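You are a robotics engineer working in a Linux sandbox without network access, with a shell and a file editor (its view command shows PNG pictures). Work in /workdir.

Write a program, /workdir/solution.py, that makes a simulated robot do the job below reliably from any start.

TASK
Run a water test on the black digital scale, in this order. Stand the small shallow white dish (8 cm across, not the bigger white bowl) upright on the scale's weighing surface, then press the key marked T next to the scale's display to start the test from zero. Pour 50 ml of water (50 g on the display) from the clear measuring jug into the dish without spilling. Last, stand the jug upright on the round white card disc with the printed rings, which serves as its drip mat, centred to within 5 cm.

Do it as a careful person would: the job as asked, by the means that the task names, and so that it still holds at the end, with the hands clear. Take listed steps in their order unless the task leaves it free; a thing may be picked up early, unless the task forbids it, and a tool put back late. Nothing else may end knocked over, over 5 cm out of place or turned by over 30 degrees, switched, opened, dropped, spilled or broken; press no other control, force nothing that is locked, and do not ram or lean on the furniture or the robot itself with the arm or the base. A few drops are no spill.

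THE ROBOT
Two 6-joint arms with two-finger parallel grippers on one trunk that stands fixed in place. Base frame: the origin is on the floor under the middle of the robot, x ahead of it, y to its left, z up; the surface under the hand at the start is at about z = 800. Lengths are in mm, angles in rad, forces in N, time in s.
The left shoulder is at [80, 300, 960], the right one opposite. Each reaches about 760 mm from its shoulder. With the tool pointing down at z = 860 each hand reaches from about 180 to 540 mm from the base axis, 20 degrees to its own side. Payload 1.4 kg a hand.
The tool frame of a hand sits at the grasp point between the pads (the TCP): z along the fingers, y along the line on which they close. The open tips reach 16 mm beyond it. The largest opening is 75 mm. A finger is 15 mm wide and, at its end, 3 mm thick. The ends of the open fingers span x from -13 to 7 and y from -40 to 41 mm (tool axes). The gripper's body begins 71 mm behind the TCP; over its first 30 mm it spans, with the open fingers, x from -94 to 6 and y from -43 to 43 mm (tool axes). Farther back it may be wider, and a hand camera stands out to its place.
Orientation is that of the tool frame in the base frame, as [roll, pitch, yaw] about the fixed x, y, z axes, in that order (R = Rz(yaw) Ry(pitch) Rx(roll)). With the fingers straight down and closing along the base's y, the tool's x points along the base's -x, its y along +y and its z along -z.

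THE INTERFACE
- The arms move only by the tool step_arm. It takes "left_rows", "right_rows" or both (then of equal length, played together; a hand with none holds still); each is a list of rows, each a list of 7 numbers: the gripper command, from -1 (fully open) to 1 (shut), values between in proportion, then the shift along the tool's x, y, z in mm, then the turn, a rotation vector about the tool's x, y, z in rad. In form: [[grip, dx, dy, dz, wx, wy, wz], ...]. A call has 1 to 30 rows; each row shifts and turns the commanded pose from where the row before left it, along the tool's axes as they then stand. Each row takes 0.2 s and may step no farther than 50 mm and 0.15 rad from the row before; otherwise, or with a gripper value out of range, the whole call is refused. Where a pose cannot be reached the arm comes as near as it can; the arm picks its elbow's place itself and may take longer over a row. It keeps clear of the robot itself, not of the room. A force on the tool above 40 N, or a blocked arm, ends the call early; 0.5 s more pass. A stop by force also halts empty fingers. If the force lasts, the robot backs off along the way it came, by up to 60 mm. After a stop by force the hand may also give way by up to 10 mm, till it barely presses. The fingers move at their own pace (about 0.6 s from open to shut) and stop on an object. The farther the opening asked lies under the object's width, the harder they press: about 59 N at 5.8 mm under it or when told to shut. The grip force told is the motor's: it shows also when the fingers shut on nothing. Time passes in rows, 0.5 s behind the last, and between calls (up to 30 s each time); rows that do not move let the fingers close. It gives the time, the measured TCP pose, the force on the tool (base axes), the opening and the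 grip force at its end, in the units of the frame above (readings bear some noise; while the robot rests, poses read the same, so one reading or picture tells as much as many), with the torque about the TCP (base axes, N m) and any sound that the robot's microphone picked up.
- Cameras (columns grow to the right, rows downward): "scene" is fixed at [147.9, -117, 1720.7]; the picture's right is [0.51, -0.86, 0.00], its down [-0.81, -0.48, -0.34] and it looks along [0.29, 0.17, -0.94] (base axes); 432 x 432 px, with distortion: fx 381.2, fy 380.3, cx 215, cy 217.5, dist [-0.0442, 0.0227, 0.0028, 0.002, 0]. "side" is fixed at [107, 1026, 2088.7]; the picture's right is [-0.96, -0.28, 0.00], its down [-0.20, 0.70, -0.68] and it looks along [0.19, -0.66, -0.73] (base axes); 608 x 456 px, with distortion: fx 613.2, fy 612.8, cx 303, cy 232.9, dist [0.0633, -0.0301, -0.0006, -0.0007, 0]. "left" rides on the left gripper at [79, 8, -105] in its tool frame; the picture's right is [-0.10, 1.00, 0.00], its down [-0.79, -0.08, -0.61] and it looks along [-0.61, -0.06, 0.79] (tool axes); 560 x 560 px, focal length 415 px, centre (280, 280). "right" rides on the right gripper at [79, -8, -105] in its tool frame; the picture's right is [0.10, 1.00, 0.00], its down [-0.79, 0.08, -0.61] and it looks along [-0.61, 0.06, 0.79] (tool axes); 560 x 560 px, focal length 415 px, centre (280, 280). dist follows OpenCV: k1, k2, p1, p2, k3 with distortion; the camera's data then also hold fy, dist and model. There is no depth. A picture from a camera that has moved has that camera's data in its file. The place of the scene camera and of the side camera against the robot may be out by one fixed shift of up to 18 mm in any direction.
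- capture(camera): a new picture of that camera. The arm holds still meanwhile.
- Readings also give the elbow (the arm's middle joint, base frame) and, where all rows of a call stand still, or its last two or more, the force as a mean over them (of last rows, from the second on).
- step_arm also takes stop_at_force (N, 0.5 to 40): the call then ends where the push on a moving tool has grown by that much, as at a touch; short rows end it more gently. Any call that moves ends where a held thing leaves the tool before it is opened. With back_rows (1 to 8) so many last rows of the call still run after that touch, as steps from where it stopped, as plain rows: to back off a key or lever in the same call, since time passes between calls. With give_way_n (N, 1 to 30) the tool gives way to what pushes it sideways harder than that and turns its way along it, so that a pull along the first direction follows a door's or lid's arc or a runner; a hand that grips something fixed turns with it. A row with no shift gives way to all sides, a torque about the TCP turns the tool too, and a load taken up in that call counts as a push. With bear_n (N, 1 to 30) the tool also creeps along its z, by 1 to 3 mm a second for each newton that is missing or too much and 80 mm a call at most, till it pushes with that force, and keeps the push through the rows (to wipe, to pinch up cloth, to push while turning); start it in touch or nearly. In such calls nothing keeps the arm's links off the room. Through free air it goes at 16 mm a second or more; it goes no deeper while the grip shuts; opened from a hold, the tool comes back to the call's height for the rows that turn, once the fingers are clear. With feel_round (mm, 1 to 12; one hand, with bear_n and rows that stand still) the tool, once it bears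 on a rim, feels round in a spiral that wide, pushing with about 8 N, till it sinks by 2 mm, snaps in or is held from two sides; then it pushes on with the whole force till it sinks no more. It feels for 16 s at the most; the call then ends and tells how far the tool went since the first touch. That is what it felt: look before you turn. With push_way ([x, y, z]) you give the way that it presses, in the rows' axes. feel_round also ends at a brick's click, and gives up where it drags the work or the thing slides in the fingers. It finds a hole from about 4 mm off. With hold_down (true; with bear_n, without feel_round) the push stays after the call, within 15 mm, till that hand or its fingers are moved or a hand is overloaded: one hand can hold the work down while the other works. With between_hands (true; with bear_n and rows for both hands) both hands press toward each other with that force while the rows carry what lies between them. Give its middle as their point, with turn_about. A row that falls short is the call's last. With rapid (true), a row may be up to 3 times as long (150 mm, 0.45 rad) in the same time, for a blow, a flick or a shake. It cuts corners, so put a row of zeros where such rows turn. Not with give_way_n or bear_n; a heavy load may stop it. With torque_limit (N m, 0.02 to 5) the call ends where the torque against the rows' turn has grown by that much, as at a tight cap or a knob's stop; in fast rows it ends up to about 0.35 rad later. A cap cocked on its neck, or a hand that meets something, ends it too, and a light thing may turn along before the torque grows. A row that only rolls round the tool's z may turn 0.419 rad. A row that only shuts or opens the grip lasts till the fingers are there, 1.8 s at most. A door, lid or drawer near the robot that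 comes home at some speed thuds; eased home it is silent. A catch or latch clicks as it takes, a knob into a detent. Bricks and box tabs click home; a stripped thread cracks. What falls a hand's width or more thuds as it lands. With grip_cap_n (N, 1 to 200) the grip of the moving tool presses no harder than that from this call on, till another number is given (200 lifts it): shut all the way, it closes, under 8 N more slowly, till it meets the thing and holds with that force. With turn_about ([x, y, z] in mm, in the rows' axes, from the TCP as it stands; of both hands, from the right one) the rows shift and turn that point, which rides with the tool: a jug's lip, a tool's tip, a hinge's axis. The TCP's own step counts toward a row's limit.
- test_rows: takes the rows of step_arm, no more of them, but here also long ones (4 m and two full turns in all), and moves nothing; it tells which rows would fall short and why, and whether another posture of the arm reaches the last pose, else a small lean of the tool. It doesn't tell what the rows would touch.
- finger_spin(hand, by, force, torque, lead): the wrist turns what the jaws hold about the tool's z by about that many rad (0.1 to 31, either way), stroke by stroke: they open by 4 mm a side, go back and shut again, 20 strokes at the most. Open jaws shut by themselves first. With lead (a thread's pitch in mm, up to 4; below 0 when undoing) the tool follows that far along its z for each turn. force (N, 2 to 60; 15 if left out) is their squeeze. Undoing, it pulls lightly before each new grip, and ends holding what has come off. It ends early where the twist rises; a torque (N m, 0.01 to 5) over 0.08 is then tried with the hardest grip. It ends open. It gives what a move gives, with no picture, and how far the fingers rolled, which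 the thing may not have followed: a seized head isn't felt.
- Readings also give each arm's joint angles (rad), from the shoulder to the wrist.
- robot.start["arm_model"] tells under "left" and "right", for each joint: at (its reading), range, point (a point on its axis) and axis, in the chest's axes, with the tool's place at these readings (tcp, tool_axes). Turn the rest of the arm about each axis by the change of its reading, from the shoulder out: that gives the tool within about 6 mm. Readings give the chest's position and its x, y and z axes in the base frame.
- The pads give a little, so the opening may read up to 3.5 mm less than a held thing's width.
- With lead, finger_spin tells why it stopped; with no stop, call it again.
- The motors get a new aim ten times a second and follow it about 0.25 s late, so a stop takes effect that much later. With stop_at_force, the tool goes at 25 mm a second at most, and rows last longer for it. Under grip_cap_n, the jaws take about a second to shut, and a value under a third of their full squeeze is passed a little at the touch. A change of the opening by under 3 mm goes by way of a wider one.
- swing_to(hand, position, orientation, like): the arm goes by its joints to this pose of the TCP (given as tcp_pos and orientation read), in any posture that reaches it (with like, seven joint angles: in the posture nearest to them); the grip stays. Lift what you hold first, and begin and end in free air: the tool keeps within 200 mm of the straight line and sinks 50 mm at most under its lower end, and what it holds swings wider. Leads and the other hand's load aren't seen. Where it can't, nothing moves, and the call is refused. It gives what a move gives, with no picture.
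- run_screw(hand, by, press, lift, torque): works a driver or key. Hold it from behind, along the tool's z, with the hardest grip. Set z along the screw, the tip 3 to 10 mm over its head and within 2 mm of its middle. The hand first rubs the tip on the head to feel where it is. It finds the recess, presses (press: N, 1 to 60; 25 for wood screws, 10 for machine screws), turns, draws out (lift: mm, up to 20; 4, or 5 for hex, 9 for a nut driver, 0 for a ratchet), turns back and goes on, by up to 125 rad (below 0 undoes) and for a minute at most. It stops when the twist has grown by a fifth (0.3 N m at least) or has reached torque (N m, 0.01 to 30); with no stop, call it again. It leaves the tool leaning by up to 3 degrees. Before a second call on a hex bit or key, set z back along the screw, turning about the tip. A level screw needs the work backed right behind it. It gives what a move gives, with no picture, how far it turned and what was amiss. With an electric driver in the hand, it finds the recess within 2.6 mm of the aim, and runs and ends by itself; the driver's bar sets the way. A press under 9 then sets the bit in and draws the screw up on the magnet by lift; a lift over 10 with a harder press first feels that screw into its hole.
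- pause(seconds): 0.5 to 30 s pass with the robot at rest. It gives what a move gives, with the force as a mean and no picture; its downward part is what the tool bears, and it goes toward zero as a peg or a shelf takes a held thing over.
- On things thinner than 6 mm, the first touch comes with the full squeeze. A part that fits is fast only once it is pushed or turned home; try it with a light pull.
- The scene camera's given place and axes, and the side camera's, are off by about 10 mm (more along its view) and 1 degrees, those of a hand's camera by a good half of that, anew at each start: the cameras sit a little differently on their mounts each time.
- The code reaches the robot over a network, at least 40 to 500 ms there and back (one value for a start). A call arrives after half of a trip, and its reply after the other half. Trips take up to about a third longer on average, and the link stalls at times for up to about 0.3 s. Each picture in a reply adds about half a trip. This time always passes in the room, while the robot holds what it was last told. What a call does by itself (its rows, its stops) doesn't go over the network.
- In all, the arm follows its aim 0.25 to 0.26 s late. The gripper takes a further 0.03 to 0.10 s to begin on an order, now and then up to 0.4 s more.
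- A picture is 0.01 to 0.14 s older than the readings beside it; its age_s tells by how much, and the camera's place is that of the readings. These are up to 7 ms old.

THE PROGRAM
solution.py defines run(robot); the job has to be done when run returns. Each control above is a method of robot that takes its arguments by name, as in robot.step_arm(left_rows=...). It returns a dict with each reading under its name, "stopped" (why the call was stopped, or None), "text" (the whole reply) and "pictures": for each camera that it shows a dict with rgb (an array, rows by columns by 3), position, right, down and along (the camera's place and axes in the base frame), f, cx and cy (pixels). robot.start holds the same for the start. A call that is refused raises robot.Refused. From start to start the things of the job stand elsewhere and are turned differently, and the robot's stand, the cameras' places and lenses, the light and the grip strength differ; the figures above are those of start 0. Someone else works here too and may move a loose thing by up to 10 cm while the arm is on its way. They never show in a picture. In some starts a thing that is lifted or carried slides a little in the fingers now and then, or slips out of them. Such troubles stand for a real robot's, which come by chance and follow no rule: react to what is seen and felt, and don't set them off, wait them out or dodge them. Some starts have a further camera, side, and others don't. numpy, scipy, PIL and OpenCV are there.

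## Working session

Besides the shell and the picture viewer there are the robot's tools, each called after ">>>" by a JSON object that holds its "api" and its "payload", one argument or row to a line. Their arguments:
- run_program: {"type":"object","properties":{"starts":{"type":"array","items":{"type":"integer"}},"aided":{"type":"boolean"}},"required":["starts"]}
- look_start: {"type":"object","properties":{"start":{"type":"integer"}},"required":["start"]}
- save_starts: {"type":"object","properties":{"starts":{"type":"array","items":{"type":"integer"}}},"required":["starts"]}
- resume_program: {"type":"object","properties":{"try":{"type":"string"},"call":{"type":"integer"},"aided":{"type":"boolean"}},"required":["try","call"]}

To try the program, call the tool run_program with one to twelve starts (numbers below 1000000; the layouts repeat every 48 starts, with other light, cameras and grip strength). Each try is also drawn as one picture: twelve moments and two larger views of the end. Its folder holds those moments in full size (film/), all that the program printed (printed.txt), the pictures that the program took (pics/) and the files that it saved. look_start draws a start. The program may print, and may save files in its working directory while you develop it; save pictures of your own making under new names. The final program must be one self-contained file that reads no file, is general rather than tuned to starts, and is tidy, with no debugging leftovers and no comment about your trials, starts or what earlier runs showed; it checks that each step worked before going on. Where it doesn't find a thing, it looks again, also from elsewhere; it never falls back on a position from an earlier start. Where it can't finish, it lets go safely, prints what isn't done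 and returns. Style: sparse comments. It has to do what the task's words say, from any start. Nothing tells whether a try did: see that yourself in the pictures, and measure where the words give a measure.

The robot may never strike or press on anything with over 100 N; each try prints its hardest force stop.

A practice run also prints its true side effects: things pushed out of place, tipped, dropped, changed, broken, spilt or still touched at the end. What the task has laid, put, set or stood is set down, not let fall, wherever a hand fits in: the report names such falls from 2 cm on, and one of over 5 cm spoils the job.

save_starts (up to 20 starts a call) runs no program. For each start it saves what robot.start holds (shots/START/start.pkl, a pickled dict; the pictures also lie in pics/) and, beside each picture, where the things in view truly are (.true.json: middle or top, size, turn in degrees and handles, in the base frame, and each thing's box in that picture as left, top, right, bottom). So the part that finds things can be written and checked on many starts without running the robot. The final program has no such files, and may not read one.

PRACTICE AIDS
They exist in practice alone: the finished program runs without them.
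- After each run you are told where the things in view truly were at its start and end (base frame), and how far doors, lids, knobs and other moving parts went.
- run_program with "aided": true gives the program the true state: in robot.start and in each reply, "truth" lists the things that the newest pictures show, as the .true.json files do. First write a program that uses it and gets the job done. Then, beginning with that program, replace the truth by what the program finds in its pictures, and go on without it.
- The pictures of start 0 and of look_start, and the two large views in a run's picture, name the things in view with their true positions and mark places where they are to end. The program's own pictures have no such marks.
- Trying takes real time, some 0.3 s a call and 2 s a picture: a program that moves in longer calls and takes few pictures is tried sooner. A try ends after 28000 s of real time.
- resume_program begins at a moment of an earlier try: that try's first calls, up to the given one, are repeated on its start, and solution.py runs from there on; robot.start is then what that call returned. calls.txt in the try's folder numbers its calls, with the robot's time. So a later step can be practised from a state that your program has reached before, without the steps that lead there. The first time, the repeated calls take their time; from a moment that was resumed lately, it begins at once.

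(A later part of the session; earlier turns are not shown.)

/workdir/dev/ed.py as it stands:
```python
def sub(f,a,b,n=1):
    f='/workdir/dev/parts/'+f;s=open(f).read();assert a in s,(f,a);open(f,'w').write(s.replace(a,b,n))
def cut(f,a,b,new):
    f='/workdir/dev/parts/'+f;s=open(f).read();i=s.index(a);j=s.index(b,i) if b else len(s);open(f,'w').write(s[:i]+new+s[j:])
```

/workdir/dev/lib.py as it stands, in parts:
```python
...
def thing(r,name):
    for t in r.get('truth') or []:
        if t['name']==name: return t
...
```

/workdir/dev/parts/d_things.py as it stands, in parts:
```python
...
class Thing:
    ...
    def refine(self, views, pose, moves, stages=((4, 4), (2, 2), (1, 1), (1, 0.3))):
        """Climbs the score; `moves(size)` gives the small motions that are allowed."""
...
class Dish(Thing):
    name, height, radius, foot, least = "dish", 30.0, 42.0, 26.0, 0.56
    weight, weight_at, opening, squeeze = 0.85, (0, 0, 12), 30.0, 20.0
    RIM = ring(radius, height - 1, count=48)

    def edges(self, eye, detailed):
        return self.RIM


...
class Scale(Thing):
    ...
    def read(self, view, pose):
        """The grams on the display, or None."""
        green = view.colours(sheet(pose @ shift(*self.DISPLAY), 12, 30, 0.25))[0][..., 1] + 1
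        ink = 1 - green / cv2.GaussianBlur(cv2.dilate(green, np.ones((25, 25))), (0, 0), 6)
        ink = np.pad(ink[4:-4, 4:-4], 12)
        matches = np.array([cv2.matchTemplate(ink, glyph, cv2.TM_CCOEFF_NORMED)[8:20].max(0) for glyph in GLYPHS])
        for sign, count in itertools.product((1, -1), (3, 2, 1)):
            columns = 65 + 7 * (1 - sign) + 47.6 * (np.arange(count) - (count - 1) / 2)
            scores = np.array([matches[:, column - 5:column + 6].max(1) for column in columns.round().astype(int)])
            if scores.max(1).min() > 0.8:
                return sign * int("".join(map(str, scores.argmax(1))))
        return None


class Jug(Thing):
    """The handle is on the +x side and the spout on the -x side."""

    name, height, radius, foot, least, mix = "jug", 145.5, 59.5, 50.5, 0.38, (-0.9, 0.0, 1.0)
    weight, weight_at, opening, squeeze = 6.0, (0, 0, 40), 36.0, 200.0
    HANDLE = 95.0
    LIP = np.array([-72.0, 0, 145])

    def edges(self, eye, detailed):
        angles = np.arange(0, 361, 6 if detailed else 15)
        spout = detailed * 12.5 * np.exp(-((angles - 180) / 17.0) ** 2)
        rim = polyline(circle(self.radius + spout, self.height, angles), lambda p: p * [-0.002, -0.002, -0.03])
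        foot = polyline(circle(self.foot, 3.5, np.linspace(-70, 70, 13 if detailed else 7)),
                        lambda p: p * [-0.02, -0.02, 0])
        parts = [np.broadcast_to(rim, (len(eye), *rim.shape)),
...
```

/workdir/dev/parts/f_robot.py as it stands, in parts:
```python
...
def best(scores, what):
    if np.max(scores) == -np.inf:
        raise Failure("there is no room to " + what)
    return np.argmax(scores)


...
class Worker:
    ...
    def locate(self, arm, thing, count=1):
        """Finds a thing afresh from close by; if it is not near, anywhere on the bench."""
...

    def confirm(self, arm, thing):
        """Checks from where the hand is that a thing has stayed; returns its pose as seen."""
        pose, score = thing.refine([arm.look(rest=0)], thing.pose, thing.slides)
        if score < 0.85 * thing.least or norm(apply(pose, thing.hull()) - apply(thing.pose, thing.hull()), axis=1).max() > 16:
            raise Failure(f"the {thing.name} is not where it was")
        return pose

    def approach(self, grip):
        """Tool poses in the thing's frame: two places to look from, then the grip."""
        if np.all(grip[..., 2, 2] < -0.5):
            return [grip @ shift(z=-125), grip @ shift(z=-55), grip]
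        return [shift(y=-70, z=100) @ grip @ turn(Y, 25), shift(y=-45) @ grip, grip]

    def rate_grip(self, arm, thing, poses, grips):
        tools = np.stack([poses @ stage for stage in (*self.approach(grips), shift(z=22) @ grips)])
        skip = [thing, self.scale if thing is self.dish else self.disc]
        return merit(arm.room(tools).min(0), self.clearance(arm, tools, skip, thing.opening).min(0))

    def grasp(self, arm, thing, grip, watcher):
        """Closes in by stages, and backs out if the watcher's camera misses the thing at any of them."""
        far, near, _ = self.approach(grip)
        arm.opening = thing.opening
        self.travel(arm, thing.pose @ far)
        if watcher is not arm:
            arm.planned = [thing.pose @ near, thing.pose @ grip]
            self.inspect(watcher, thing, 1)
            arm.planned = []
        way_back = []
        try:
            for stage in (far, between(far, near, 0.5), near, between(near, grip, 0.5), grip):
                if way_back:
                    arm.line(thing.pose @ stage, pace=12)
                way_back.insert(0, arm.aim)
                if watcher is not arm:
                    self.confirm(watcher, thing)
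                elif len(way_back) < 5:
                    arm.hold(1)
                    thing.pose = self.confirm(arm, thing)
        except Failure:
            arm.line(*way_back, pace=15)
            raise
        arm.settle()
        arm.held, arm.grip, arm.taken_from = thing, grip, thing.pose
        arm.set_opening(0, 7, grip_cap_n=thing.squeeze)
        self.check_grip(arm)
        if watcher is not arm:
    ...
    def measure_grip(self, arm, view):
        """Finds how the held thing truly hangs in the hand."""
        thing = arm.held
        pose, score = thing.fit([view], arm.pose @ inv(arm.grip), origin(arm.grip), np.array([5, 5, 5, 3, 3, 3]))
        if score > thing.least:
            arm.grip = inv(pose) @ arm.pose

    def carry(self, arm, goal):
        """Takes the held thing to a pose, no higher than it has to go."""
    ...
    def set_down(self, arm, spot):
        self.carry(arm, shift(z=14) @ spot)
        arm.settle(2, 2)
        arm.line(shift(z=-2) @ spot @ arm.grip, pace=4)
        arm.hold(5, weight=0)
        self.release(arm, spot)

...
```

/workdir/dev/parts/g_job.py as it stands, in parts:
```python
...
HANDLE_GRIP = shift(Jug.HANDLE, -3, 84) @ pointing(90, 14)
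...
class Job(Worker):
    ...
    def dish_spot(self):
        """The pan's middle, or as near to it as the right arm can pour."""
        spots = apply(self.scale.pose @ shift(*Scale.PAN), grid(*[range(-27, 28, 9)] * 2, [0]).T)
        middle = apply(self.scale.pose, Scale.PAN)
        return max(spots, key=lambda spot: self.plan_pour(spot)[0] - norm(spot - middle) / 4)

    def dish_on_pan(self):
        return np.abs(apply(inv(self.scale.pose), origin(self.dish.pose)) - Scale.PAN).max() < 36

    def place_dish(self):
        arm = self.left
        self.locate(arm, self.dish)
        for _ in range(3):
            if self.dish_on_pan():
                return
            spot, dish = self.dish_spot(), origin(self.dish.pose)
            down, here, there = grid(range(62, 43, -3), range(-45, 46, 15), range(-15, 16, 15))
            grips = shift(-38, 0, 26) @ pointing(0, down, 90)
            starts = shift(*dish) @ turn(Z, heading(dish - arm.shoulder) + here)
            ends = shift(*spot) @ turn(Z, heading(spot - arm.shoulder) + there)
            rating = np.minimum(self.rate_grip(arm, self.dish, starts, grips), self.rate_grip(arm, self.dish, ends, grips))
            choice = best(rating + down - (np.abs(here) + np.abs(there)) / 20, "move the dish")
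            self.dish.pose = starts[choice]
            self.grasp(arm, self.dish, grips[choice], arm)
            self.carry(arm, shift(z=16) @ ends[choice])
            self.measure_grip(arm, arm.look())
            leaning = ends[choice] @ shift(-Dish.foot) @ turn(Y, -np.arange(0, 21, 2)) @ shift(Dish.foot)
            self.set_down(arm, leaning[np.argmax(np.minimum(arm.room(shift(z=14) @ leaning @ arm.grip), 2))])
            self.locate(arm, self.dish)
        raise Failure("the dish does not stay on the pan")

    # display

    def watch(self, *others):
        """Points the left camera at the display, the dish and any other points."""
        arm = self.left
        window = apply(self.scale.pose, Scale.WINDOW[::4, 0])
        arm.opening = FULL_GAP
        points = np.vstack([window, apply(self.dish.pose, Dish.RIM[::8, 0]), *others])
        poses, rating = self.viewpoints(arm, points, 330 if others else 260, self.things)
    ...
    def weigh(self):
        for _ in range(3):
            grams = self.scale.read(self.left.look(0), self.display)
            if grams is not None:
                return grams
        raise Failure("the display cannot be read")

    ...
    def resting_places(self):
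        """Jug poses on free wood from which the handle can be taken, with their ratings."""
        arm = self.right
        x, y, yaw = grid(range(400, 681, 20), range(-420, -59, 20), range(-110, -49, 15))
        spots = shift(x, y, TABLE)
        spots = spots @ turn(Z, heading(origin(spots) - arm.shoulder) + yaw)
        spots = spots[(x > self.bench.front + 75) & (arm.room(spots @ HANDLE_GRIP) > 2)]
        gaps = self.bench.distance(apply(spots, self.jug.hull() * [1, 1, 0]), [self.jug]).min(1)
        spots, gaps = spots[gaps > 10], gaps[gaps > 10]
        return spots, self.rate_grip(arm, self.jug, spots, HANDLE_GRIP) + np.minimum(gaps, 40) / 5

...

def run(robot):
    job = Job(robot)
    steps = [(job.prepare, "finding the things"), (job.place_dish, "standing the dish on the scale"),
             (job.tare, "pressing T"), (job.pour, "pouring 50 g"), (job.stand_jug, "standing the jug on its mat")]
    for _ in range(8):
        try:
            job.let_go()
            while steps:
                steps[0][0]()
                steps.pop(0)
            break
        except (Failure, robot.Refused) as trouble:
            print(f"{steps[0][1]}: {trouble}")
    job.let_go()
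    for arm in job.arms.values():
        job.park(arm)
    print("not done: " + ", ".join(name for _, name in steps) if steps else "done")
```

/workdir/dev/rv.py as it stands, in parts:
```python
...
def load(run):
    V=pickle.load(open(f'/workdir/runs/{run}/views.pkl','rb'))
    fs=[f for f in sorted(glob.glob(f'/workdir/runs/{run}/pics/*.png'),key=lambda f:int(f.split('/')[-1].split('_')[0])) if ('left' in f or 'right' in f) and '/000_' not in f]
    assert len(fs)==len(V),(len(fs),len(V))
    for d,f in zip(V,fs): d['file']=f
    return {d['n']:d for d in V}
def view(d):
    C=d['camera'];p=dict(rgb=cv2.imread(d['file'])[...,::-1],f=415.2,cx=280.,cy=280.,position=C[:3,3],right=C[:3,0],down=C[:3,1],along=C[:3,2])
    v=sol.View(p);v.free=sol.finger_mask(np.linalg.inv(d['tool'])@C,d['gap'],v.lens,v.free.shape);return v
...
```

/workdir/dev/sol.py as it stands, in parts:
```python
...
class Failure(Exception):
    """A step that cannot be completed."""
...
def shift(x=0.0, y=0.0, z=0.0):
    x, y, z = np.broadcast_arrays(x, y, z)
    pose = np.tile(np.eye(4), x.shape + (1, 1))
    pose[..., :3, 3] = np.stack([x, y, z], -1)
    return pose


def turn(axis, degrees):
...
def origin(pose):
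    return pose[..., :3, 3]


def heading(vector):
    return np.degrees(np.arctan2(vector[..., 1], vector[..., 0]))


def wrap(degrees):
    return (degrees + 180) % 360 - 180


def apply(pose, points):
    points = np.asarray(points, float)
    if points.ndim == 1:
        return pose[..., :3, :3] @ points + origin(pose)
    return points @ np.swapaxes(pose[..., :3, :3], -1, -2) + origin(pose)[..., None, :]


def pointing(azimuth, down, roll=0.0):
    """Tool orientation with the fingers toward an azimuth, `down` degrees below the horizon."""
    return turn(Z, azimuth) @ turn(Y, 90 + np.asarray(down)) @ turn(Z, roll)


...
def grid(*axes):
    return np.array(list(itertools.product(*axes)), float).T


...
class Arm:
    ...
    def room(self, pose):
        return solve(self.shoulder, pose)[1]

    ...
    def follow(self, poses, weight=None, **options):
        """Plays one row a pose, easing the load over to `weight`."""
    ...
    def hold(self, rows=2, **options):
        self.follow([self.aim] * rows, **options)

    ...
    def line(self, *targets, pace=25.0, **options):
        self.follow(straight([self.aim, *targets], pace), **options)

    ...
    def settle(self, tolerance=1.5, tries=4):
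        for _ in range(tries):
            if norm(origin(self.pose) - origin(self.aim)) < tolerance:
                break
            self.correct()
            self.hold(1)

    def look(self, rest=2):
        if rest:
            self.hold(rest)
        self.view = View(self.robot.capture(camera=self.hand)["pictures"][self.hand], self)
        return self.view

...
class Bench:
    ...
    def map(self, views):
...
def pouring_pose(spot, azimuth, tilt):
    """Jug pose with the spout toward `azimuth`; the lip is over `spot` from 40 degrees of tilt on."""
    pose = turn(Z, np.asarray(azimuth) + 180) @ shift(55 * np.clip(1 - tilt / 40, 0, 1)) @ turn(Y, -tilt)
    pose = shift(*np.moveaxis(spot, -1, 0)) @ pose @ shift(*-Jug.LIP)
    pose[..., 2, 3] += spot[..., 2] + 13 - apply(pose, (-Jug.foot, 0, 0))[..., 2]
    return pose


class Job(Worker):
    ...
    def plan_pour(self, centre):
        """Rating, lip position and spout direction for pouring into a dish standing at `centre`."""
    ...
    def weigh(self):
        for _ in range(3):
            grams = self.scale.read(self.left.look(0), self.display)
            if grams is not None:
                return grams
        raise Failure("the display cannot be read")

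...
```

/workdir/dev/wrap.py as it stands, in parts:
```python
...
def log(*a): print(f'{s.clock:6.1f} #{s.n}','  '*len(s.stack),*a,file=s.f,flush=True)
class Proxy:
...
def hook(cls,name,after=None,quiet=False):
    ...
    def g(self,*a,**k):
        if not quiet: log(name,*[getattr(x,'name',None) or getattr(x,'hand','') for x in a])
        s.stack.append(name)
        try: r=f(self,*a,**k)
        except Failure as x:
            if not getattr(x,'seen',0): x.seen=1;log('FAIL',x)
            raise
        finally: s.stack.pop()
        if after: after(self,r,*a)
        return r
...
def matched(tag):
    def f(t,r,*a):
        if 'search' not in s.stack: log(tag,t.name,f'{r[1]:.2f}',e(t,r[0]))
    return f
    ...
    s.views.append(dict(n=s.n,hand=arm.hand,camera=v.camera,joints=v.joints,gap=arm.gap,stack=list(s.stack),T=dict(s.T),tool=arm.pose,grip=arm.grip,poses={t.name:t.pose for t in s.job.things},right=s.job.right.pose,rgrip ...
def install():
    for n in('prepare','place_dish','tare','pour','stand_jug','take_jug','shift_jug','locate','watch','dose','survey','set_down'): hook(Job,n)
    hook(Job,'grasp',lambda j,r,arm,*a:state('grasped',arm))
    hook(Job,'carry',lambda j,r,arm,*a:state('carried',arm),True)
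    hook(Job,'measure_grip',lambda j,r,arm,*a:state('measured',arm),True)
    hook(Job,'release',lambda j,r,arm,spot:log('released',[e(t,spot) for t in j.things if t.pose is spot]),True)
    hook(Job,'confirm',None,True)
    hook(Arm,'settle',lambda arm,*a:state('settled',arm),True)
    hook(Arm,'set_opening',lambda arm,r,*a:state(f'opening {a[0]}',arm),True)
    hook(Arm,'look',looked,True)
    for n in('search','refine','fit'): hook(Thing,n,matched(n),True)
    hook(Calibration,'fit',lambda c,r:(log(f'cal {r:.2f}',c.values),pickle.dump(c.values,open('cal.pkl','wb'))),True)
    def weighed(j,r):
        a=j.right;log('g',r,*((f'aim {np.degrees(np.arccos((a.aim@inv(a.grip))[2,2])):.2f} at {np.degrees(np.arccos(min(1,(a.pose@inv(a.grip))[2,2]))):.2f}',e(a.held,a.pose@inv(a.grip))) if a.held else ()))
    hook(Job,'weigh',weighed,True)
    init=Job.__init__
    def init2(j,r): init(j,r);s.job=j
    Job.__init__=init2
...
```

View /workdir/dev/m.png

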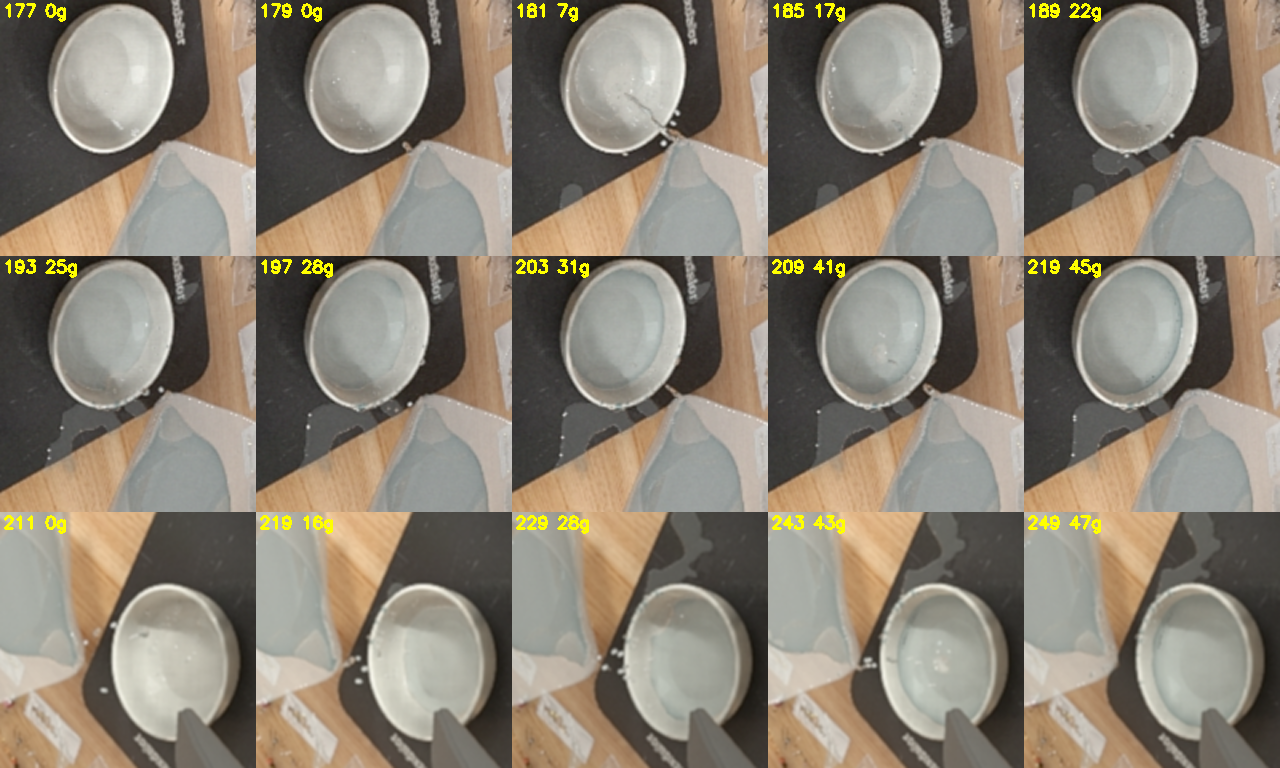

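```bash
cd /workdir/dev; python3 - <<'E'
from ed import *
cut('d_things.py','        for sign, count in','class Jug','''        for count in (3, 2, 1):
            columns = np.round(65 + 47.6 * (np.arange(count) - (count - 1) / 2)).astype(int)
            scores = np.array([matches[:, column - 6:column + 7].max(1) for column in columns])
            if scores.max(1).min() > 0.78:
                return int("".join(map(str, scores.argmax(1))))
        return None


''')
sub('g_job.py','''            grams = self.scale.read(self.left.look(0), self.display)
''','''            view = self.left.look(0)
            self.display = self.scale.refine([view], self.display, self.scale.slides, [(0.7, 0.3)])[0]
            grams = self.scale.read(view, self.display)
''')
cut('f_robot.py','    def confirm(self','    def approach(self','''    def confirm(self, arm, thing, expected, tolerance):
        """Checks from where the hand is that a thing has stayed; returns its pose as seen."""
        pose, score = thing.refine([arm.look(rest=0)], expected, thing.slides)
        if score < 0.8 * thing.least or norm(origin(pose) - origin(expected)) > tolerance:
            raise Failure(f"the {thing.name} is not where it was")
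        return pose

''')
sub('f_robot.py','''        way_back = []
''','''        way_back, seen = [], thing.pose
''')
sub('f_robot.py','self.confirm(watcher, thing)','seen = self.confirm(watcher, thing, seen, 16 if stage is far else 9)')
sub('f_robot.py','''                elif len(way_back) < 5:
                    arm.hold(1)
                    thing.pose = self.confirm(arm, thing)''','''                elif stage is not grip:
                    thing.pose = self.confirm(arm, thing, thing.pose, 16)''')
sub('f_robot.py','''                    arm.line(thing.pose @ stage, pace=12)
                way_back''','''                    arm.line(thing.pose @ stage, pace=12)
                way_back''')
cut('g_job.py','    def place_dish(self','    # display','''    def dish_landing(self, spot):
        """Dish pose at the spot, leaning back on its foot no more than the arm's reach demands."""
        arm = self.left
        yaw, lean = grid(range(-15, 16, 15), range(0, 33, 2))
        poses = shift(*spot) @ turn(Z, heading(spot - arm.shoulder) + yaw)
        poses = poses @ shift(-Dish.foot) @ turn(Y, -lean) @ shift(Dish.foot)
        return poses[np.argmax(10 * np.minimum(arm.room(shift(z=22) @ poses @ arm.grip), 2) - lean - np.abs(yaw) / 15)]

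    def place_dish(self):
        arm = self.left
        for _ in range(3):
            self.locate(arm, self.dish)
            if self.dish_on_pan():
                return
            dish = origin(self.dish.pose)
            down, yaw = grid(range(76, 50, -6), range(-60, 61, 15))
            grips = shift(-38, 0, 25) @ pointing(0, down, 90)
            poses = shift(*dish) @ turn(Z, heading(dish - arm.shoulder) + yaw)
            choice = best(self.rate_grip(arm, self.dish, poses, grips) + down / 2 - np.abs(yaw) / 20, "take the dish")
            self.dish.pose, spot = poses[choice], self.dish_spot()
            self.grasp(arm, self.dish, grips[choice], arm)
            self.carry(arm, shift(z=18) @ self.dish_landing(spot))
            self.measure_grip(arm, arm.look())
            self.set_down(arm, self.dish_landing(spot))
        raise Failure("the dish does not stay on the pan")

''')
sub('f_robot.py','np.array([5, 5, 5, 3, 3, 3]))','np.array(thing.play))')
sub('d_things.py','''30.0, 20.0
''','''30.0, 20.0
    play = (5, 5, 5, 6, 6, 1)
''')
sub('d_things.py','''36.0, 200.0
''','''36.0, 200.0
    play = (3, 3, 5, 3, 2.5, 1.5)
''')
sub('g_job.py','''        return spots, self.rate_grip(arm, self.jug, spots, HANDLE_GRIP) + np.minimum(gaps, 40) / 5''','''        detour = norm(origin(spots) - origin(self.scale.pose), axis=1)
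        return spots, self.rate_grip(arm, self.jug, spots, HANDLE_GRIP) + np.minimum(gaps, 30) / 5 - detour / 60''')
E
sh build.sh; python3 mock.py 2 5 6 27 33 39 | cut -c1-200
python3 - <<'E'
s=open('wrap.py').read()
s=s.replace("def install():","""def snapshot():
    import copy
    j=s.job;keep=[(o,o.robot) for o in (j,j.left,j.right)];views=[(a,a.view) for a in j.arms.values()]
    for o,_ in keep: o.robot=None
    for a,v in views: a.view=copy.copy(v);a.view.slopes={};a.view.rgb=None
    pickle.dump(j,open(f'snap{s.n}.pkl','wb'))
    for o,r in keep: o.robot=r
    for a,v in views: a.view=v
def restore(robot,path):
    begin();j=s.job=pickle.load(open(path,'rb'));p=Proxy(robot);j.robot=j.left.robot=j.right.robot=p
    return j
def begin(): s.f=open('log.txt','w');s.clock=0;s.n=0;s.stack=[];s.T={};s.job=None;s.views=[]
def end(): log('END');pickle.dump(s.views,open('views.pkl','wb'))
STOP_AT=None
class Done(BaseException): pass
def install():""")
s=s.replace("""        s.stack.append(name)
""","""        if name in('dose','pour','stand_jug','tare','place_dish'): snapshot()
        if name==STOP_AT: end();raise SystemExit
        s.stack.append(name)
""")
i=s.index('def run(robot)')
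s=s[:i]+'''def run(robot):
    begin()
    try: sol.run(Proxy(robot))
    except SystemExit: pass
    except BaseException: log('CRASH',traceback.format_exc());print('CRASH')
    finally: end()
'''
s=s.replace("if 'search' not in s.stack: log","if 'search' not in s.stack and 'weigh' not in s.stack: log")
s=s.replace("        if name==STOP_AT: end();raise SystemExit\n","        if name==STOP_AT: s.job.right.follow=s.job.left.follow=lambda *a,**k:None;raise SystemExit\n")
open('wrap.py','w').write(s)
E
cat > ../solution.py <<'E'
import sys; sys.path.insert(0,'/workdir/dev')
import wrap
wrap.STOP_AT='dose'
run=wrap.run
E
```

```text
2 done sh 2 t 346 cpu 3 dish [0. 0.] off 0 room:4pre aim:4pre table:4gra arms:183pou clutter:-4pre things:6set jug:13car
5 done sh 0 t 245 cpu 2 dish [0. 0.] off 0 room:4pre aim:5pre table:4gra arms:165tra clutter:89car things:6set jug:12car
6 done sh 1 t 289 cpu 2 dish [-0.  0.] off 0 room:4car aim:4 table:4gra arms:183pou clutter:90gra things:4set jug:13car
27 done sh 1 t 281 cpu 2 dish [0. 0.] off 0 room:4pre aim:4tra table:4gra arms:182tra clutter:102car things:6set jug:13car
33 done sh 0 t 236 cpu 2 dish [0. 0.] off 0 room:3gra aim:3gra table:4gra arms:168tra clutter:37pre things:6set jug:12car
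39 done sh 1 t 299 cpu 2 dish [-28. -26.] off 10 room:0pou aim:-4dos table:4gra arms:171tra clutter:25pre things:2set jug:24car
```

>>> {"api": "run_program", "payload": {
  "starts": [9],
  "aided": true
}}

```text
start 9: the program ran to its end; ended at 216 s after 133 calls; force stops 0; side effects: jug tipped; jug is still touched; picture: runs/018_start9/film.png
truly, at the start (base frame, mm): dip dish middle [396.0, 162.0, 815.0], turned -157.0 degrees; kitchen scale pan top [608.0, 90.0, 818.0], turned -90.0 degrees; kitchen scale tare button middle [504.0, 35.0, 819.0], slid to -0.0 (shut 0.0, open 2.0); measuring jug middle [432.0, -307.0, 872.0], turned -50.0 degrees; braiding disc middle [563.0, -108.0, 801.0], turned 149.0 degrees; gift box lid middle [595.0, 305.0, 824.0], turned -86.0 degrees; gift box middle [595.0, 305.0, 815.0], turned -86.0 degrees; eye pin middle [739.0, -144.0, 801.0], turned -90.0 degrees; eye pin middle [741.0, -148.0, 801.0], turned -88.0 degrees; eye pin middle [743.0, -154.0, 801.0], turned -87.0 degrees; eye pin middle [744.0, -159.0, 801.0], turned -90.0 degrees; silver bangle middle [595.0, 480.0, 804.0], turned -90.0 degrees; crimp bead packet middle [745.0, -96.0, 802.0], turned -90.0 degrees; sponge middle [465.0, 575.0, 816.0]; eye pin bag middle [768.0, -158.0, 801.0], turned -90.0 degrees; kitchen scale middle [590.0, 90.0, 809.0], turned -90.0 degrees
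truly, at the end (base frame, mm): dip dish middle [602.0, 94.0, 833.0], turned -160.0 degrees; kitchen scale pan top [608.0, 90.0, 818.0], turned -90.0 degrees; kitchen scale tare button middle [504.0, 35.0, 819.0], slid to -0.0 (shut 0.0, open 2.0); measuring jug middle [578.0, -23.0, 930.0], turned -93.0 degrees; braiding disc middle [563.0, -108.0, 801.0], turned 149.0 degrees; kitchen scale middle [590.0, 90.0, 809.0], turned -90.0 degrees; crimp bead packet middle [745.0, -96.0, 802.0], turned -90.0 degrees; crimp tube packet middle [753.0, -18.0, 804.0], turned -90.0 degrees; gift box lid middle [595.0, 305.0, 824.0], turned -86.0 degrees; drop earring middle [770.0, -70.0, 806.0], turned -90.0 degrees; eye pin bag middle [768.0, -158.0, 801.0], turned -90.0 degrees; toggle bar middle [781.0, -101.0, 802.0], turned -90.0 degrees; earring hook middle [792.0, -78.0, 801.0], turned to 0.0 degrees (shut 0.0, open 80.0); dark bracelet last link middle [795.0, -117.0, 802.0], turned to -0.0 degrees (shut 0.0, open 100.0); eye pin bag zip middle [788.0, -160.0, 801.0], turned to -0.0 degrees (shut 0.0, open 80.0); head pin bag middle [781.0, 55.0, 803.0], turned -90.0 degrees
truly, parts that move: kitchen scale tare button slides from 0 (shut) to 2 (open) mm: -0 at the start, -0 to 1.4 on the way, -0 at the end; eye pin bag zip turns from 0 (shut) to 80 (open) degrees: -0 at the start, -0 to -0 on the way, -0 at the end; tweezer leg turns from 0 (shut) to 8 (open) degrees: -0 at the start, -0 to -0 on the way, -0 at the end; dark bracelet last link turns from 0 (shut) to 100 (open) degrees: -0 at the start, -0 to -0 on the way, -0 at the end; earring hook turns from 0 (shut) to 80 (open) degrees: 0 at the start, 0 to 0 on the way, 0 at the end; amber bracelet second link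 turns from 0 (shut) to 100 (open) degrees: -0 at the start, -0 to -0 on the way, -0 at the end; head pin bag zip turns from 0 (shut) to 80 (open) degrees: -0 at the start, -0 to -0 on the way, -0 at the end
```

```bash
cd /workdir/dev; sed -n '12,200p' ../runs/018_start9/log.txt | cut -c1-150 | grep -v 'refine jug' | tail -42; tail -3 ../runs/018_start9/calls.txt | cut -c1-150; ls ../runs/018_start9
cat > exp.py <<'E'
import wrap,sol,numpy as np,time
from sol import *
def make(snap,beyond,dz,top,rate,hold):
    def run(robot):
        j=wrap.restore(robot,snap);arm=j.right
        _,spot,az=j.plan_pour(origin(j.dish.pose))
        spot=origin(j.dish.pose)+apply(turn(Z,az),(beyond,0,dz))
        def tip(*t): arm.follow([pouring_pose(spot,az,x)@arm.grip for x in t])
        arm.line(pouring_pose(spot+[0,0,-dz],az,40)@arm.grip,pouring_pose(spot,az,46)@arm.grip,pace=4);arm.settle(1,3);j.weigh()
        tip(*np.arange(46,top+.01,rate));t0=time.process_time()
        for k in range(hold):
            if j.weigh()>=46: break
        wrap.log('cpu',time.process_time()-t0,k)
        tip(top-3,top-6);j.weigh();j.weigh();j.weigh();arm.hold(8);j.weigh()
        tip(*range(46,19,-3));j.weigh()
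        wrap.end()
    return run
E
cat > ../solution.py <<'E'
import sys; sys.path.insert(0,'/workdir/dev')
import exp
run=exp.make('/workdir/runs/018_start9/snap133.pkl',12,0,55,.5,40)
E
```

```text
 117.3 #66    carried off [ 0.1 -0.5  5.2] [-0.1 -0.3  0.1] gap 10.0 held err [-1.2  3.6  0.4] tilt 0/5 [837.0, 874.0]
 118.5 #68      fit dish 0.67 err [ 0.  -0.4 -1.9] tilt 3/5
 118.5 #68    measured off [ 0.1 -0.4  5.1] [-0.1 -0.3  0.1] gap 10.0 held err [ 0.  -0.4 -1.9] tilt 3/5 [837.0, 874.0]
 118.5 #68    set_down left 
 120.3 #69      carried off [-2.1  0.2 -2.6] [ 0.2  0.4 -0. ] gap 10.0 held err [ 0.5 -0.8 -2.9] tilt 0/2 [831.0, 864.0]
 121.2 #70      settled off [ 0.8 -0.6  1.5] [-0.2 -0.4  0.1] gap 10.0 held err [ 0.5 -0.7 -4.1] tilt 0/1 [836.0, 869.0]
 127.4 #73        opening 30.0 off [-1.1 -1.1  1.7] [-0.1  0.1 -0.1] gap 29.8
 129.9 #74      released ['err [ 1.6 -2.   0. ] tilt 0/0']
 129.9 #74    locate left dish
 132.9 #77      search dish 0.79 err [-4.1  2.3  0. ] tilt 0/0
 132.9 #77  tare
 132.9 #77    watch
 135.9 #80      search scale 0.93 err [-2.7  1.2  0.2]
 141.5 #84    settled off [ 0.1 -0.4  0.8] [-0.  -0.2 -0.1] gap 0.0
 144.2 #87    TEXT heard: click
 145.8 #88    watch
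 148.5 #91      search scale 0.93 err [-2.7  1.6  0.6]
 148.5 #92    g 0
 148.5 #93    g 0
 148.5 #93  pour
 148.5 #93    take_jug
 154.5 #94      locate right jug 
 162.9 #100        search jug 0.52 err [ 1.9 -0.4  0.5] tilt 0/0 yaw -1
 162.9 #100      grasp right jug  left
 183.9 #117        settled off [0.7 0.3 2.6] [-0.2 -0.6  0.3] gap 36.0
 186.2 #118        opening 0 off [-0.6 -0.   3.4] [ 0.9  0.  -0.4] gap 9.8 held err [2.7 0.1 4. ] tilt 1/1 yaw -1 [800.0, 947.0]
 192.8 #120      grasped off [-2.7  0.9  3.2] [ 1.3  0.3 -0.2] gap 9.6 held err [ 1.4 -0.1  3.3] tilt 1/1 yaw -1 [799.0, 949.0]
 199.3 #121    carried off [-0.3 -1.7  7.4] [ 1.1 -0.9 -0. ] gap 9.6 held err [-2.9  0.4  2.7] tilt 1/2 yaw -1 [835.0, 986.0]
 199.3 #121    watch 
 205.7 #124      search scale 0.85 err [-4.6  4.   0.2]
 205.7 #124    search dish 0.75 err [-5.8  4.3  0. ] tilt 0/0
 205.7 #125      fit jug 0.51 err [-2.6  2.1 -3.7] tilt 2/2 yaw -2
 205.7 #125    measured off [-0.3 -1.7  7.4] [ 1.1 -0.9 -0. ] gap 9.6 held err [-2.6  2.1 -3.7] tilt 2/2 yaw -2 [835.0, 986.0]
 210.6 #127    settled off [ 0.2 -0.7  1.5] [ 0.3 -0.2  0.1] gap 9.6 held err [-2.7  2.2 -6.7] tilt 20/20 yaw -2 [832.0, 1028.0]
 210.6 #128      fit jug 0.48 err [-1.6  2.2 -3.7] tilt 18/20 yaw -0
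 210.6 #128    measured off [ 0.2 -0.7  1.5] [ 0.3 -0.2  0.1] gap 9.6 held err [-1.6  2.2 -3.7] tilt 18/20 yaw -0 [832.0, 1027.0]
 215.3 #131    settled off [0.1 0.3 0.6] [-0.1 -0.   0.1] gap 9.6 held err [ 2.6  3.8 -2.3] tilt 38/39 yaw -5 [820.0, 1043.0]
 215.3 #132      fit jug 0.42 err [-0.9  1.7 -5. ] tilt 39/39 yaw -1
 215.3 #132    measured off [0.1 0.3 0.6] [-0.1 -0.   0.1] gap 9.6 held err [-0.9  1.7 -5. ] tilt 39/39 yaw -1 [819.0, 1042.0]
 215.3 #133    g 0 aim 38.40 at 38.52 err [-0.9  1.7 -4. ] tilt 39/39 yaw -1
 215.3 #133    dose   
 215.3 #133  END
131 215.3 s step_arm
132 215.4 s capture
133 215.8 s capture
cal.pkl
calls.txt
film
film.png
log.txt
pics
printed.txt
snap133.pkl
snap49.pkl
snap77.pkl
snap93.pkl
solution.py
views.pkl
```

>>> {"api": "resume_program", "payload": {
  "try": "018_start9",
  "call": 133,
  "aided": true
}}

```text
start 9: the program crashed; ended at 216 s after 0 calls; force stops 0; side effects: jug tipped; jug is still touched; picture: runs/019_start9/film.png
truly, at the start (base frame, mm): dip dish middle [396.0, 162.0, 815.0], turned -157.0 degrees; kitchen scale pan top [608.0, 90.0, 818.0], turned -90.0 degrees; kitchen scale tare button middle [504.0, 35.0, 819.0], slid to -0.0 (shut 0.0, open 2.0); measuring jug middle [432.0, -307.0, 872.0], turned -50.0 degrees; braiding disc middle [563.0, -108.0, 801.0], turned 149.0 degrees; gift box lid middle [595.0, 305.0, 824.0], turned -86.0 degrees; gift box middle [595.0, 305.0, 815.0], turned -86.0 degrees; eye pin middle [739.0, -144.0, 801.0], turned -90.0 degrees; eye pin middle [741.0, -148.0, 801.0], turned -88.0 degrees; eye pin middle [743.0, -154.0, 801.0], turned -87.0 degrees; eye pin middle [744.0, -159.0, 801.0], turned -90.0 degrees; silver bangle middle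 [595.0, 480.0, 804.0], turned -90.0 degrees; crimp bead packet middle [745.0, -96.0, 802.0], turned -90.0 degrees; sponge middle [465.0, 575.0, 816.0]; eye pin bag middle [768.0, -158.0, 801.0], turned -90.0 degrees; kitchen scale middle [590.0, 90.0, 809.0], turned -90.0 degrees
truly, at the end (base frame, mm): dip dish middle [602.0, 94.0, 833.0], turned -160.0 degrees; kitchen scale pan top [608.0, 90.0, 818.0], turned -90.0 degrees; kitchen scale tare button middle [504.0, 35.0, 819.0], slid to -0.0 (shut 0.0, open 2.0); measuring jug middle [578.0, -23.0, 930.0], turned -93.0 degrees; braiding disc middle [563.0, -108.0, 801.0], turned 149.0 degrees; kitchen scale middle [590.0, 90.0, 809.0], turned -90.0 degrees; crimp bead packet middle [745.0, -96.0, 802.0], turned -90.0 degrees; crimp tube packet middle [753.0, -18.0, 804.0], turned -90.0 degrees; gift box lid middle [595.0, 305.0, 824.0], turned -86.0 degrees; drop earring middle [770.0, -70.0, 806.0], turned -90.0 degrees; eye pin bag middle [768.0, -158.0, 801.0], turned -90.0 degrees; toggle bar middle [781.0, -101.0, 802.0], turned -90.0 degrees; earring hook middle [792.0, -78.0, 801.0], turned to 0.0 degrees (shut 0.0, open 80.0); dark bracelet last link middle [795.0, -117.0, 802.0], turned to -0.0 degrees (shut 0.0, open 100.0); eye pin bag zip middle [788.0, -160.0, 801.0], turned to -0.0 degrees (shut 0.0, open 80.0); head pin bag middle [781.0, 55.0, 803.0], turned -90.0 degrees
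truly, parts that move: kitchen scale tare button slides from 0 (shut) to 2 (open) mm: -0 at the start, -0 to 1.4 on the way, -0 at the end; eye pin bag zip turns from 0 (shut) to 80 (open) degrees: -0 at the start, -0 to -0 on the way, -0 at the end; tweezer leg turns from 0 (shut) to 8 (open) degrees: -0 at the start, -0 to -0 on the way, -0 at the end; amber bracelet second link turns from 0 (shut) to 100 (open) degrees: -0 at the start, -0 to -0 on the way, -0 at the end; earring hook turns from 0 (shut) to 80 (open) degrees: 0 at the start, 0 to 0 on the way, 0 at the end; dark bracelet last link turns from 0 (shut) to 100 (open) degrees: -0 at the start, -0 to -0 on the way, -0 at the end
Traceback (most recent call last):
  File "/workdir/dev/exp.py", line 5, in run
    j=wrap.restore(robot,snap);arm=j.right
      ^^^^^^^^^^^^
AttributeError: 'function' object has no attribute 'restore'
```

```bash
cd /workdir; ls; ls dev dev/parts; cat solution.py; cat dev/exp.py; cat dev/wrap.py; wc -l dev/parts/*.py
```

```text
dev
pics
runs
shots
solution.py
start0
dev:
__pycache__
anchor.py
build.sh
cal1.py
cal2.py
cal3.py
cal4.py
cal5.py
cal6.py
cal7.py
cal8.py
cal9.py
cals.pkl
common.py
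det1.py
ed.py
exp.py
fit1.py
geo.py
glyphs.pkl
kin0.py
lay.py
lcd.py
lcd0.py
lib.py
links.pkl
m.png
m0.png
m1.png
m2.png
m3.png
mock.py
mont.py
o0
o1
ov.py
parts
pm.py
reach.py
reach2.py
rv.py
sfm.py
shape.py
sol.py
surv.py
sv.py
t.py
tips.pkl
tips.py
truecams.pkl
wrap.py
z_run_old.py
zoom.py

dev/parts:
a_geometry.py
b_arm.py
c_view.py
d_things.py
e_bench.py
f_robot.py
g_job.py
import sys; sys.path.insert(0,'/workdir/dev')
import exp
run=exp.make('/workdir/runs/018_start9/snap133.pkl',12,0,55,.5,40)
import wrap,sol,numpy as np,time
from sol import *
def make(snap,beyond,dz,top,rate,hold):
    def run(robot):
        j=wrap.restore(robot,snap);arm=j.right
        _,spot,az=j.plan_pour(origin(j.dish.pose))
        spot=origin(j.dish.pose)+apply(turn(Z,az),(beyond,0,dz))
        def tip(*t): arm.follow([pouring_pose(spot,az,x)@arm.grip for x in t])
        arm.line(pouring_pose(spot+[0,0,-dz],az,40)@arm.grip,pouring_pose(spot,az,46)@arm.grip,pace=4);arm.settle(1,3);j.weigh()
        tip(*np.arange(46,top+.01,rate));t0=time.process_time()
        for k in range(hold):
            if j.weigh()>=46: break
        wrap.log('cpu',time.process_time()-t0,k)
        tip(top-3,top-6);j.weigh();j.weigh();j.weigh();arm.hold(8);j.weigh()
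        tip(*range(46,19,-3));j.weigh()
        wrap.end()
    return run
"development wrapper: logs what the program sees against the truth"
import sys,pickle,time,os,traceback,numpy as np,sol,sv
from sol import *
np.set_printoptions(suppress=True,precision=1,linewidth=200)
NAMES={'dish':'dip dish','disc':'braiding disc','jug':'measuring jug','scale':'kitchen scale pan'}
class S: pass
s=S()
def log(*a): print(f'{s.clock:6.1f} #{s.n}','  '*len(s.stack),*a,file=s.f,flush=True)
class Proxy:
    def __init__(p,r): p.r=r;p.start=r.start;p.Refused=r.Refused;p.take(r.start)
    def take(p,r):
        for t in r.get('truth') or []:
            o=s.T.get(t['name'])
            if o and 'centre' in t and t['name'] in NAMES.values() and s.job and not any(a.held and NAMES[a.held.name]==t['name'] for a in s.job.arms.values()) and norm(np.subtract(t['centre'],o['centre']))>2.5: log('MOVED',t['name'],o['centre'],o['yaw'],'->',t['centre'],t['yaw'],t['tilt'])
            s.T[t['name']]=t
        s.clock=r.get('clock',s.clock)
    def __getattr__(p,n):
        def f(**k):
            r=getattr(p.r,n)(**k);s.n+=1;p.take(r)
            if r['stopped']: log('STOPPED',r['stopped'])
            for l in r['text'].split('\n'):
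                if any(w in l for w in('reach','heard','short')): log('TEXT',l[:160])
            return r
        return f
def true(t):
    if NAMES[t.name] in s.T: return sv.truepose(s.T,t.name)
def e(t,P):
    T=s.T.get(NAMES[t.name])
    if not T: return f'{origin(P)} {heading(P[:3,0]):.0f}'
    if t.name=='scale': return f'err {sv.err(P,true(t))}'
    c=apply(P,{'jug':(14.7,0,72.5),'dish':(0,0,15),'disc':(0,0,1)}[t.name])
    return f"err {c-T['centre']} tilt {np.degrees(np.arccos(min(P[2,2],1))):.0f}/{T['tilt']}"+(f" yaw {wrap(heading(P[:3,0])-T['yaw']):.0f}" if t.name=='jug' else '')
def hook(cls,name,after=None,quiet=False):
    f=getattr(cls,name)
    def g(self,*a,**k):
        if not quiet: log(name,*[getattr(x,'name',None) or getattr(x,'hand','') for x in a])
        if name in('dose','pour','stand_jug','tare','place_dish'): snapshot()
        if name==STOP_AT: s.job.right.follow=s.job.left.follow=lambda *a,**k:None;raise SystemExit
        s.stack.append(name)
        try: r=f(self,*a,**k)
        except Failure as x:
            if not getattr(x,'seen',0): x.seen=1;log('FAIL',x)
            raise
        finally: s.stack.pop()
        if after: after(self,r,*a)
        return r
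    setattr(cls,name,g)
def state(tag,arm):
    t=arm.held
    log(tag,'off',origin(arm.pose)-origin(arm.aim),np.degrees(rotvec(arm.pose@inv(arm.aim))),'gap',arm.gap,*(('held',e(t,arm.pose@inv(arm.grip)),s.T.get(NAMES[t.name],{}).get('foot_top_z','')) if t else ()))
def matched(tag):
    def f(t,r,*a):
        if 'search' not in s.stack and 'weigh' not in s.stack: log(tag,t.name,f'{r[1]:.2f}',e(t,r[0]))
    return f
def looked(arm,v,*a):
    s.views.append(dict(n=s.n,hand=arm.hand,camera=v.camera,joints=v.joints,gap=arm.gap,stack=list(s.stack),T=dict(s.T),tool=arm.pose,grip=arm.grip,poses={t.name:t.pose for t in s.job.things},right=s.job.right.pose,rgrip=s.job.right.grip))
def snapshot():
    import copy
    j=s.job;keep=[(o,o.robot) for o in (j,j.left,j.right)];views=[(a,a.view) for a in j.arms.values()]
    for o,_ in keep: o.robot=None
    for a,v in views: a.view=copy.copy(v);a.view.slopes={};a.view.rgb=None
    pickle.dump(j,open(f'snap{s.n}.pkl','wb'))
    for o,r in keep: o.robot=r
    for a,v in views: a.view=v
def restore(robot,path):
    begin();j=s.job=pickle.load(open(path,'rb'));p=Proxy(robot);j.robot=j.left.robot=j.right.robot=p
    return j
def begin(): s.f=open('log.txt','w');s.clock=0;s.n=0;s.stack=[];s.T={};s.job=None;s.views=[]
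def end(): log('END');pickle.dump(s.views,open('views.pkl','wb'))
STOP_AT=None
class Done(BaseException): pass
def install():
    for n in('prepare','place_dish','tare','pour','stand_jug','take_jug','shift_jug','locate','watch','dose','survey','set_down'): hook(Job,n)
    hook(Job,'grasp',lambda j,r,arm,*a:state('grasped',arm))
    hook(Job,'carry',lambda j,r,arm,*a:state('carried',arm),True)
    hook(Job,'measure_grip',lambda j,r,arm,*a:state('measured',arm),True)
    hook(Job,'release',lambda j,r,arm,spot:log('released',[e(t,spot) for t in j.things if t.pose is spot]),True)
    hook(Job,'confirm',None,True)
    hook(Arm,'settle',lambda arm,*a:state('settled',arm),True)
    hook(Arm,'set_opening',lambda arm,r,*a:state(f'opening {a[0]}',arm),True)
    hook(Arm,'look',looked,True)
    for n in('search','refine','fit'): hook(Thing,n,matched(n),True)
    hook(Calibration,'fit',lambda c,r:(log(f'cal {r:.2f}',c.values),pickle.dump(c.values,open('cal.pkl','wb'))),True)
    def weighed(j,r):
        a=j.right;log('g',r,*((f'aim {np.degrees(np.arccos((a.aim@inv(a.grip))[2,2])):.2f} at {np.degrees(np.arccos(min(1,(a.pose@inv(a.grip))[2,2]))):.2f}',e(a.held,a.pose@inv(a.grip))) if a.held else ()))
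    hook(Job,'weigh',weighed,True)
    init=Job.__init__
    def init2(j,r): init(j,r);s.job=j
    Job.__init__=init2
install()
def run(robot):
    begin()
    try: sol.run(Proxy(robot))
    except SystemExit: pass
    except BaseException: log('CRASH',traceback.format_exc());print('CRASH')
    finally: end()
  103 dev/parts/a_geometry.py
  225 dev/parts/b_arm.py
  179 dev/parts/c_view.py
  239 dev/parts/d_things.py
   36 dev/parts/e_bench.py
  251 dev/parts/f_robot.py
  287 dev/parts/g_job.py
 1320 total
```

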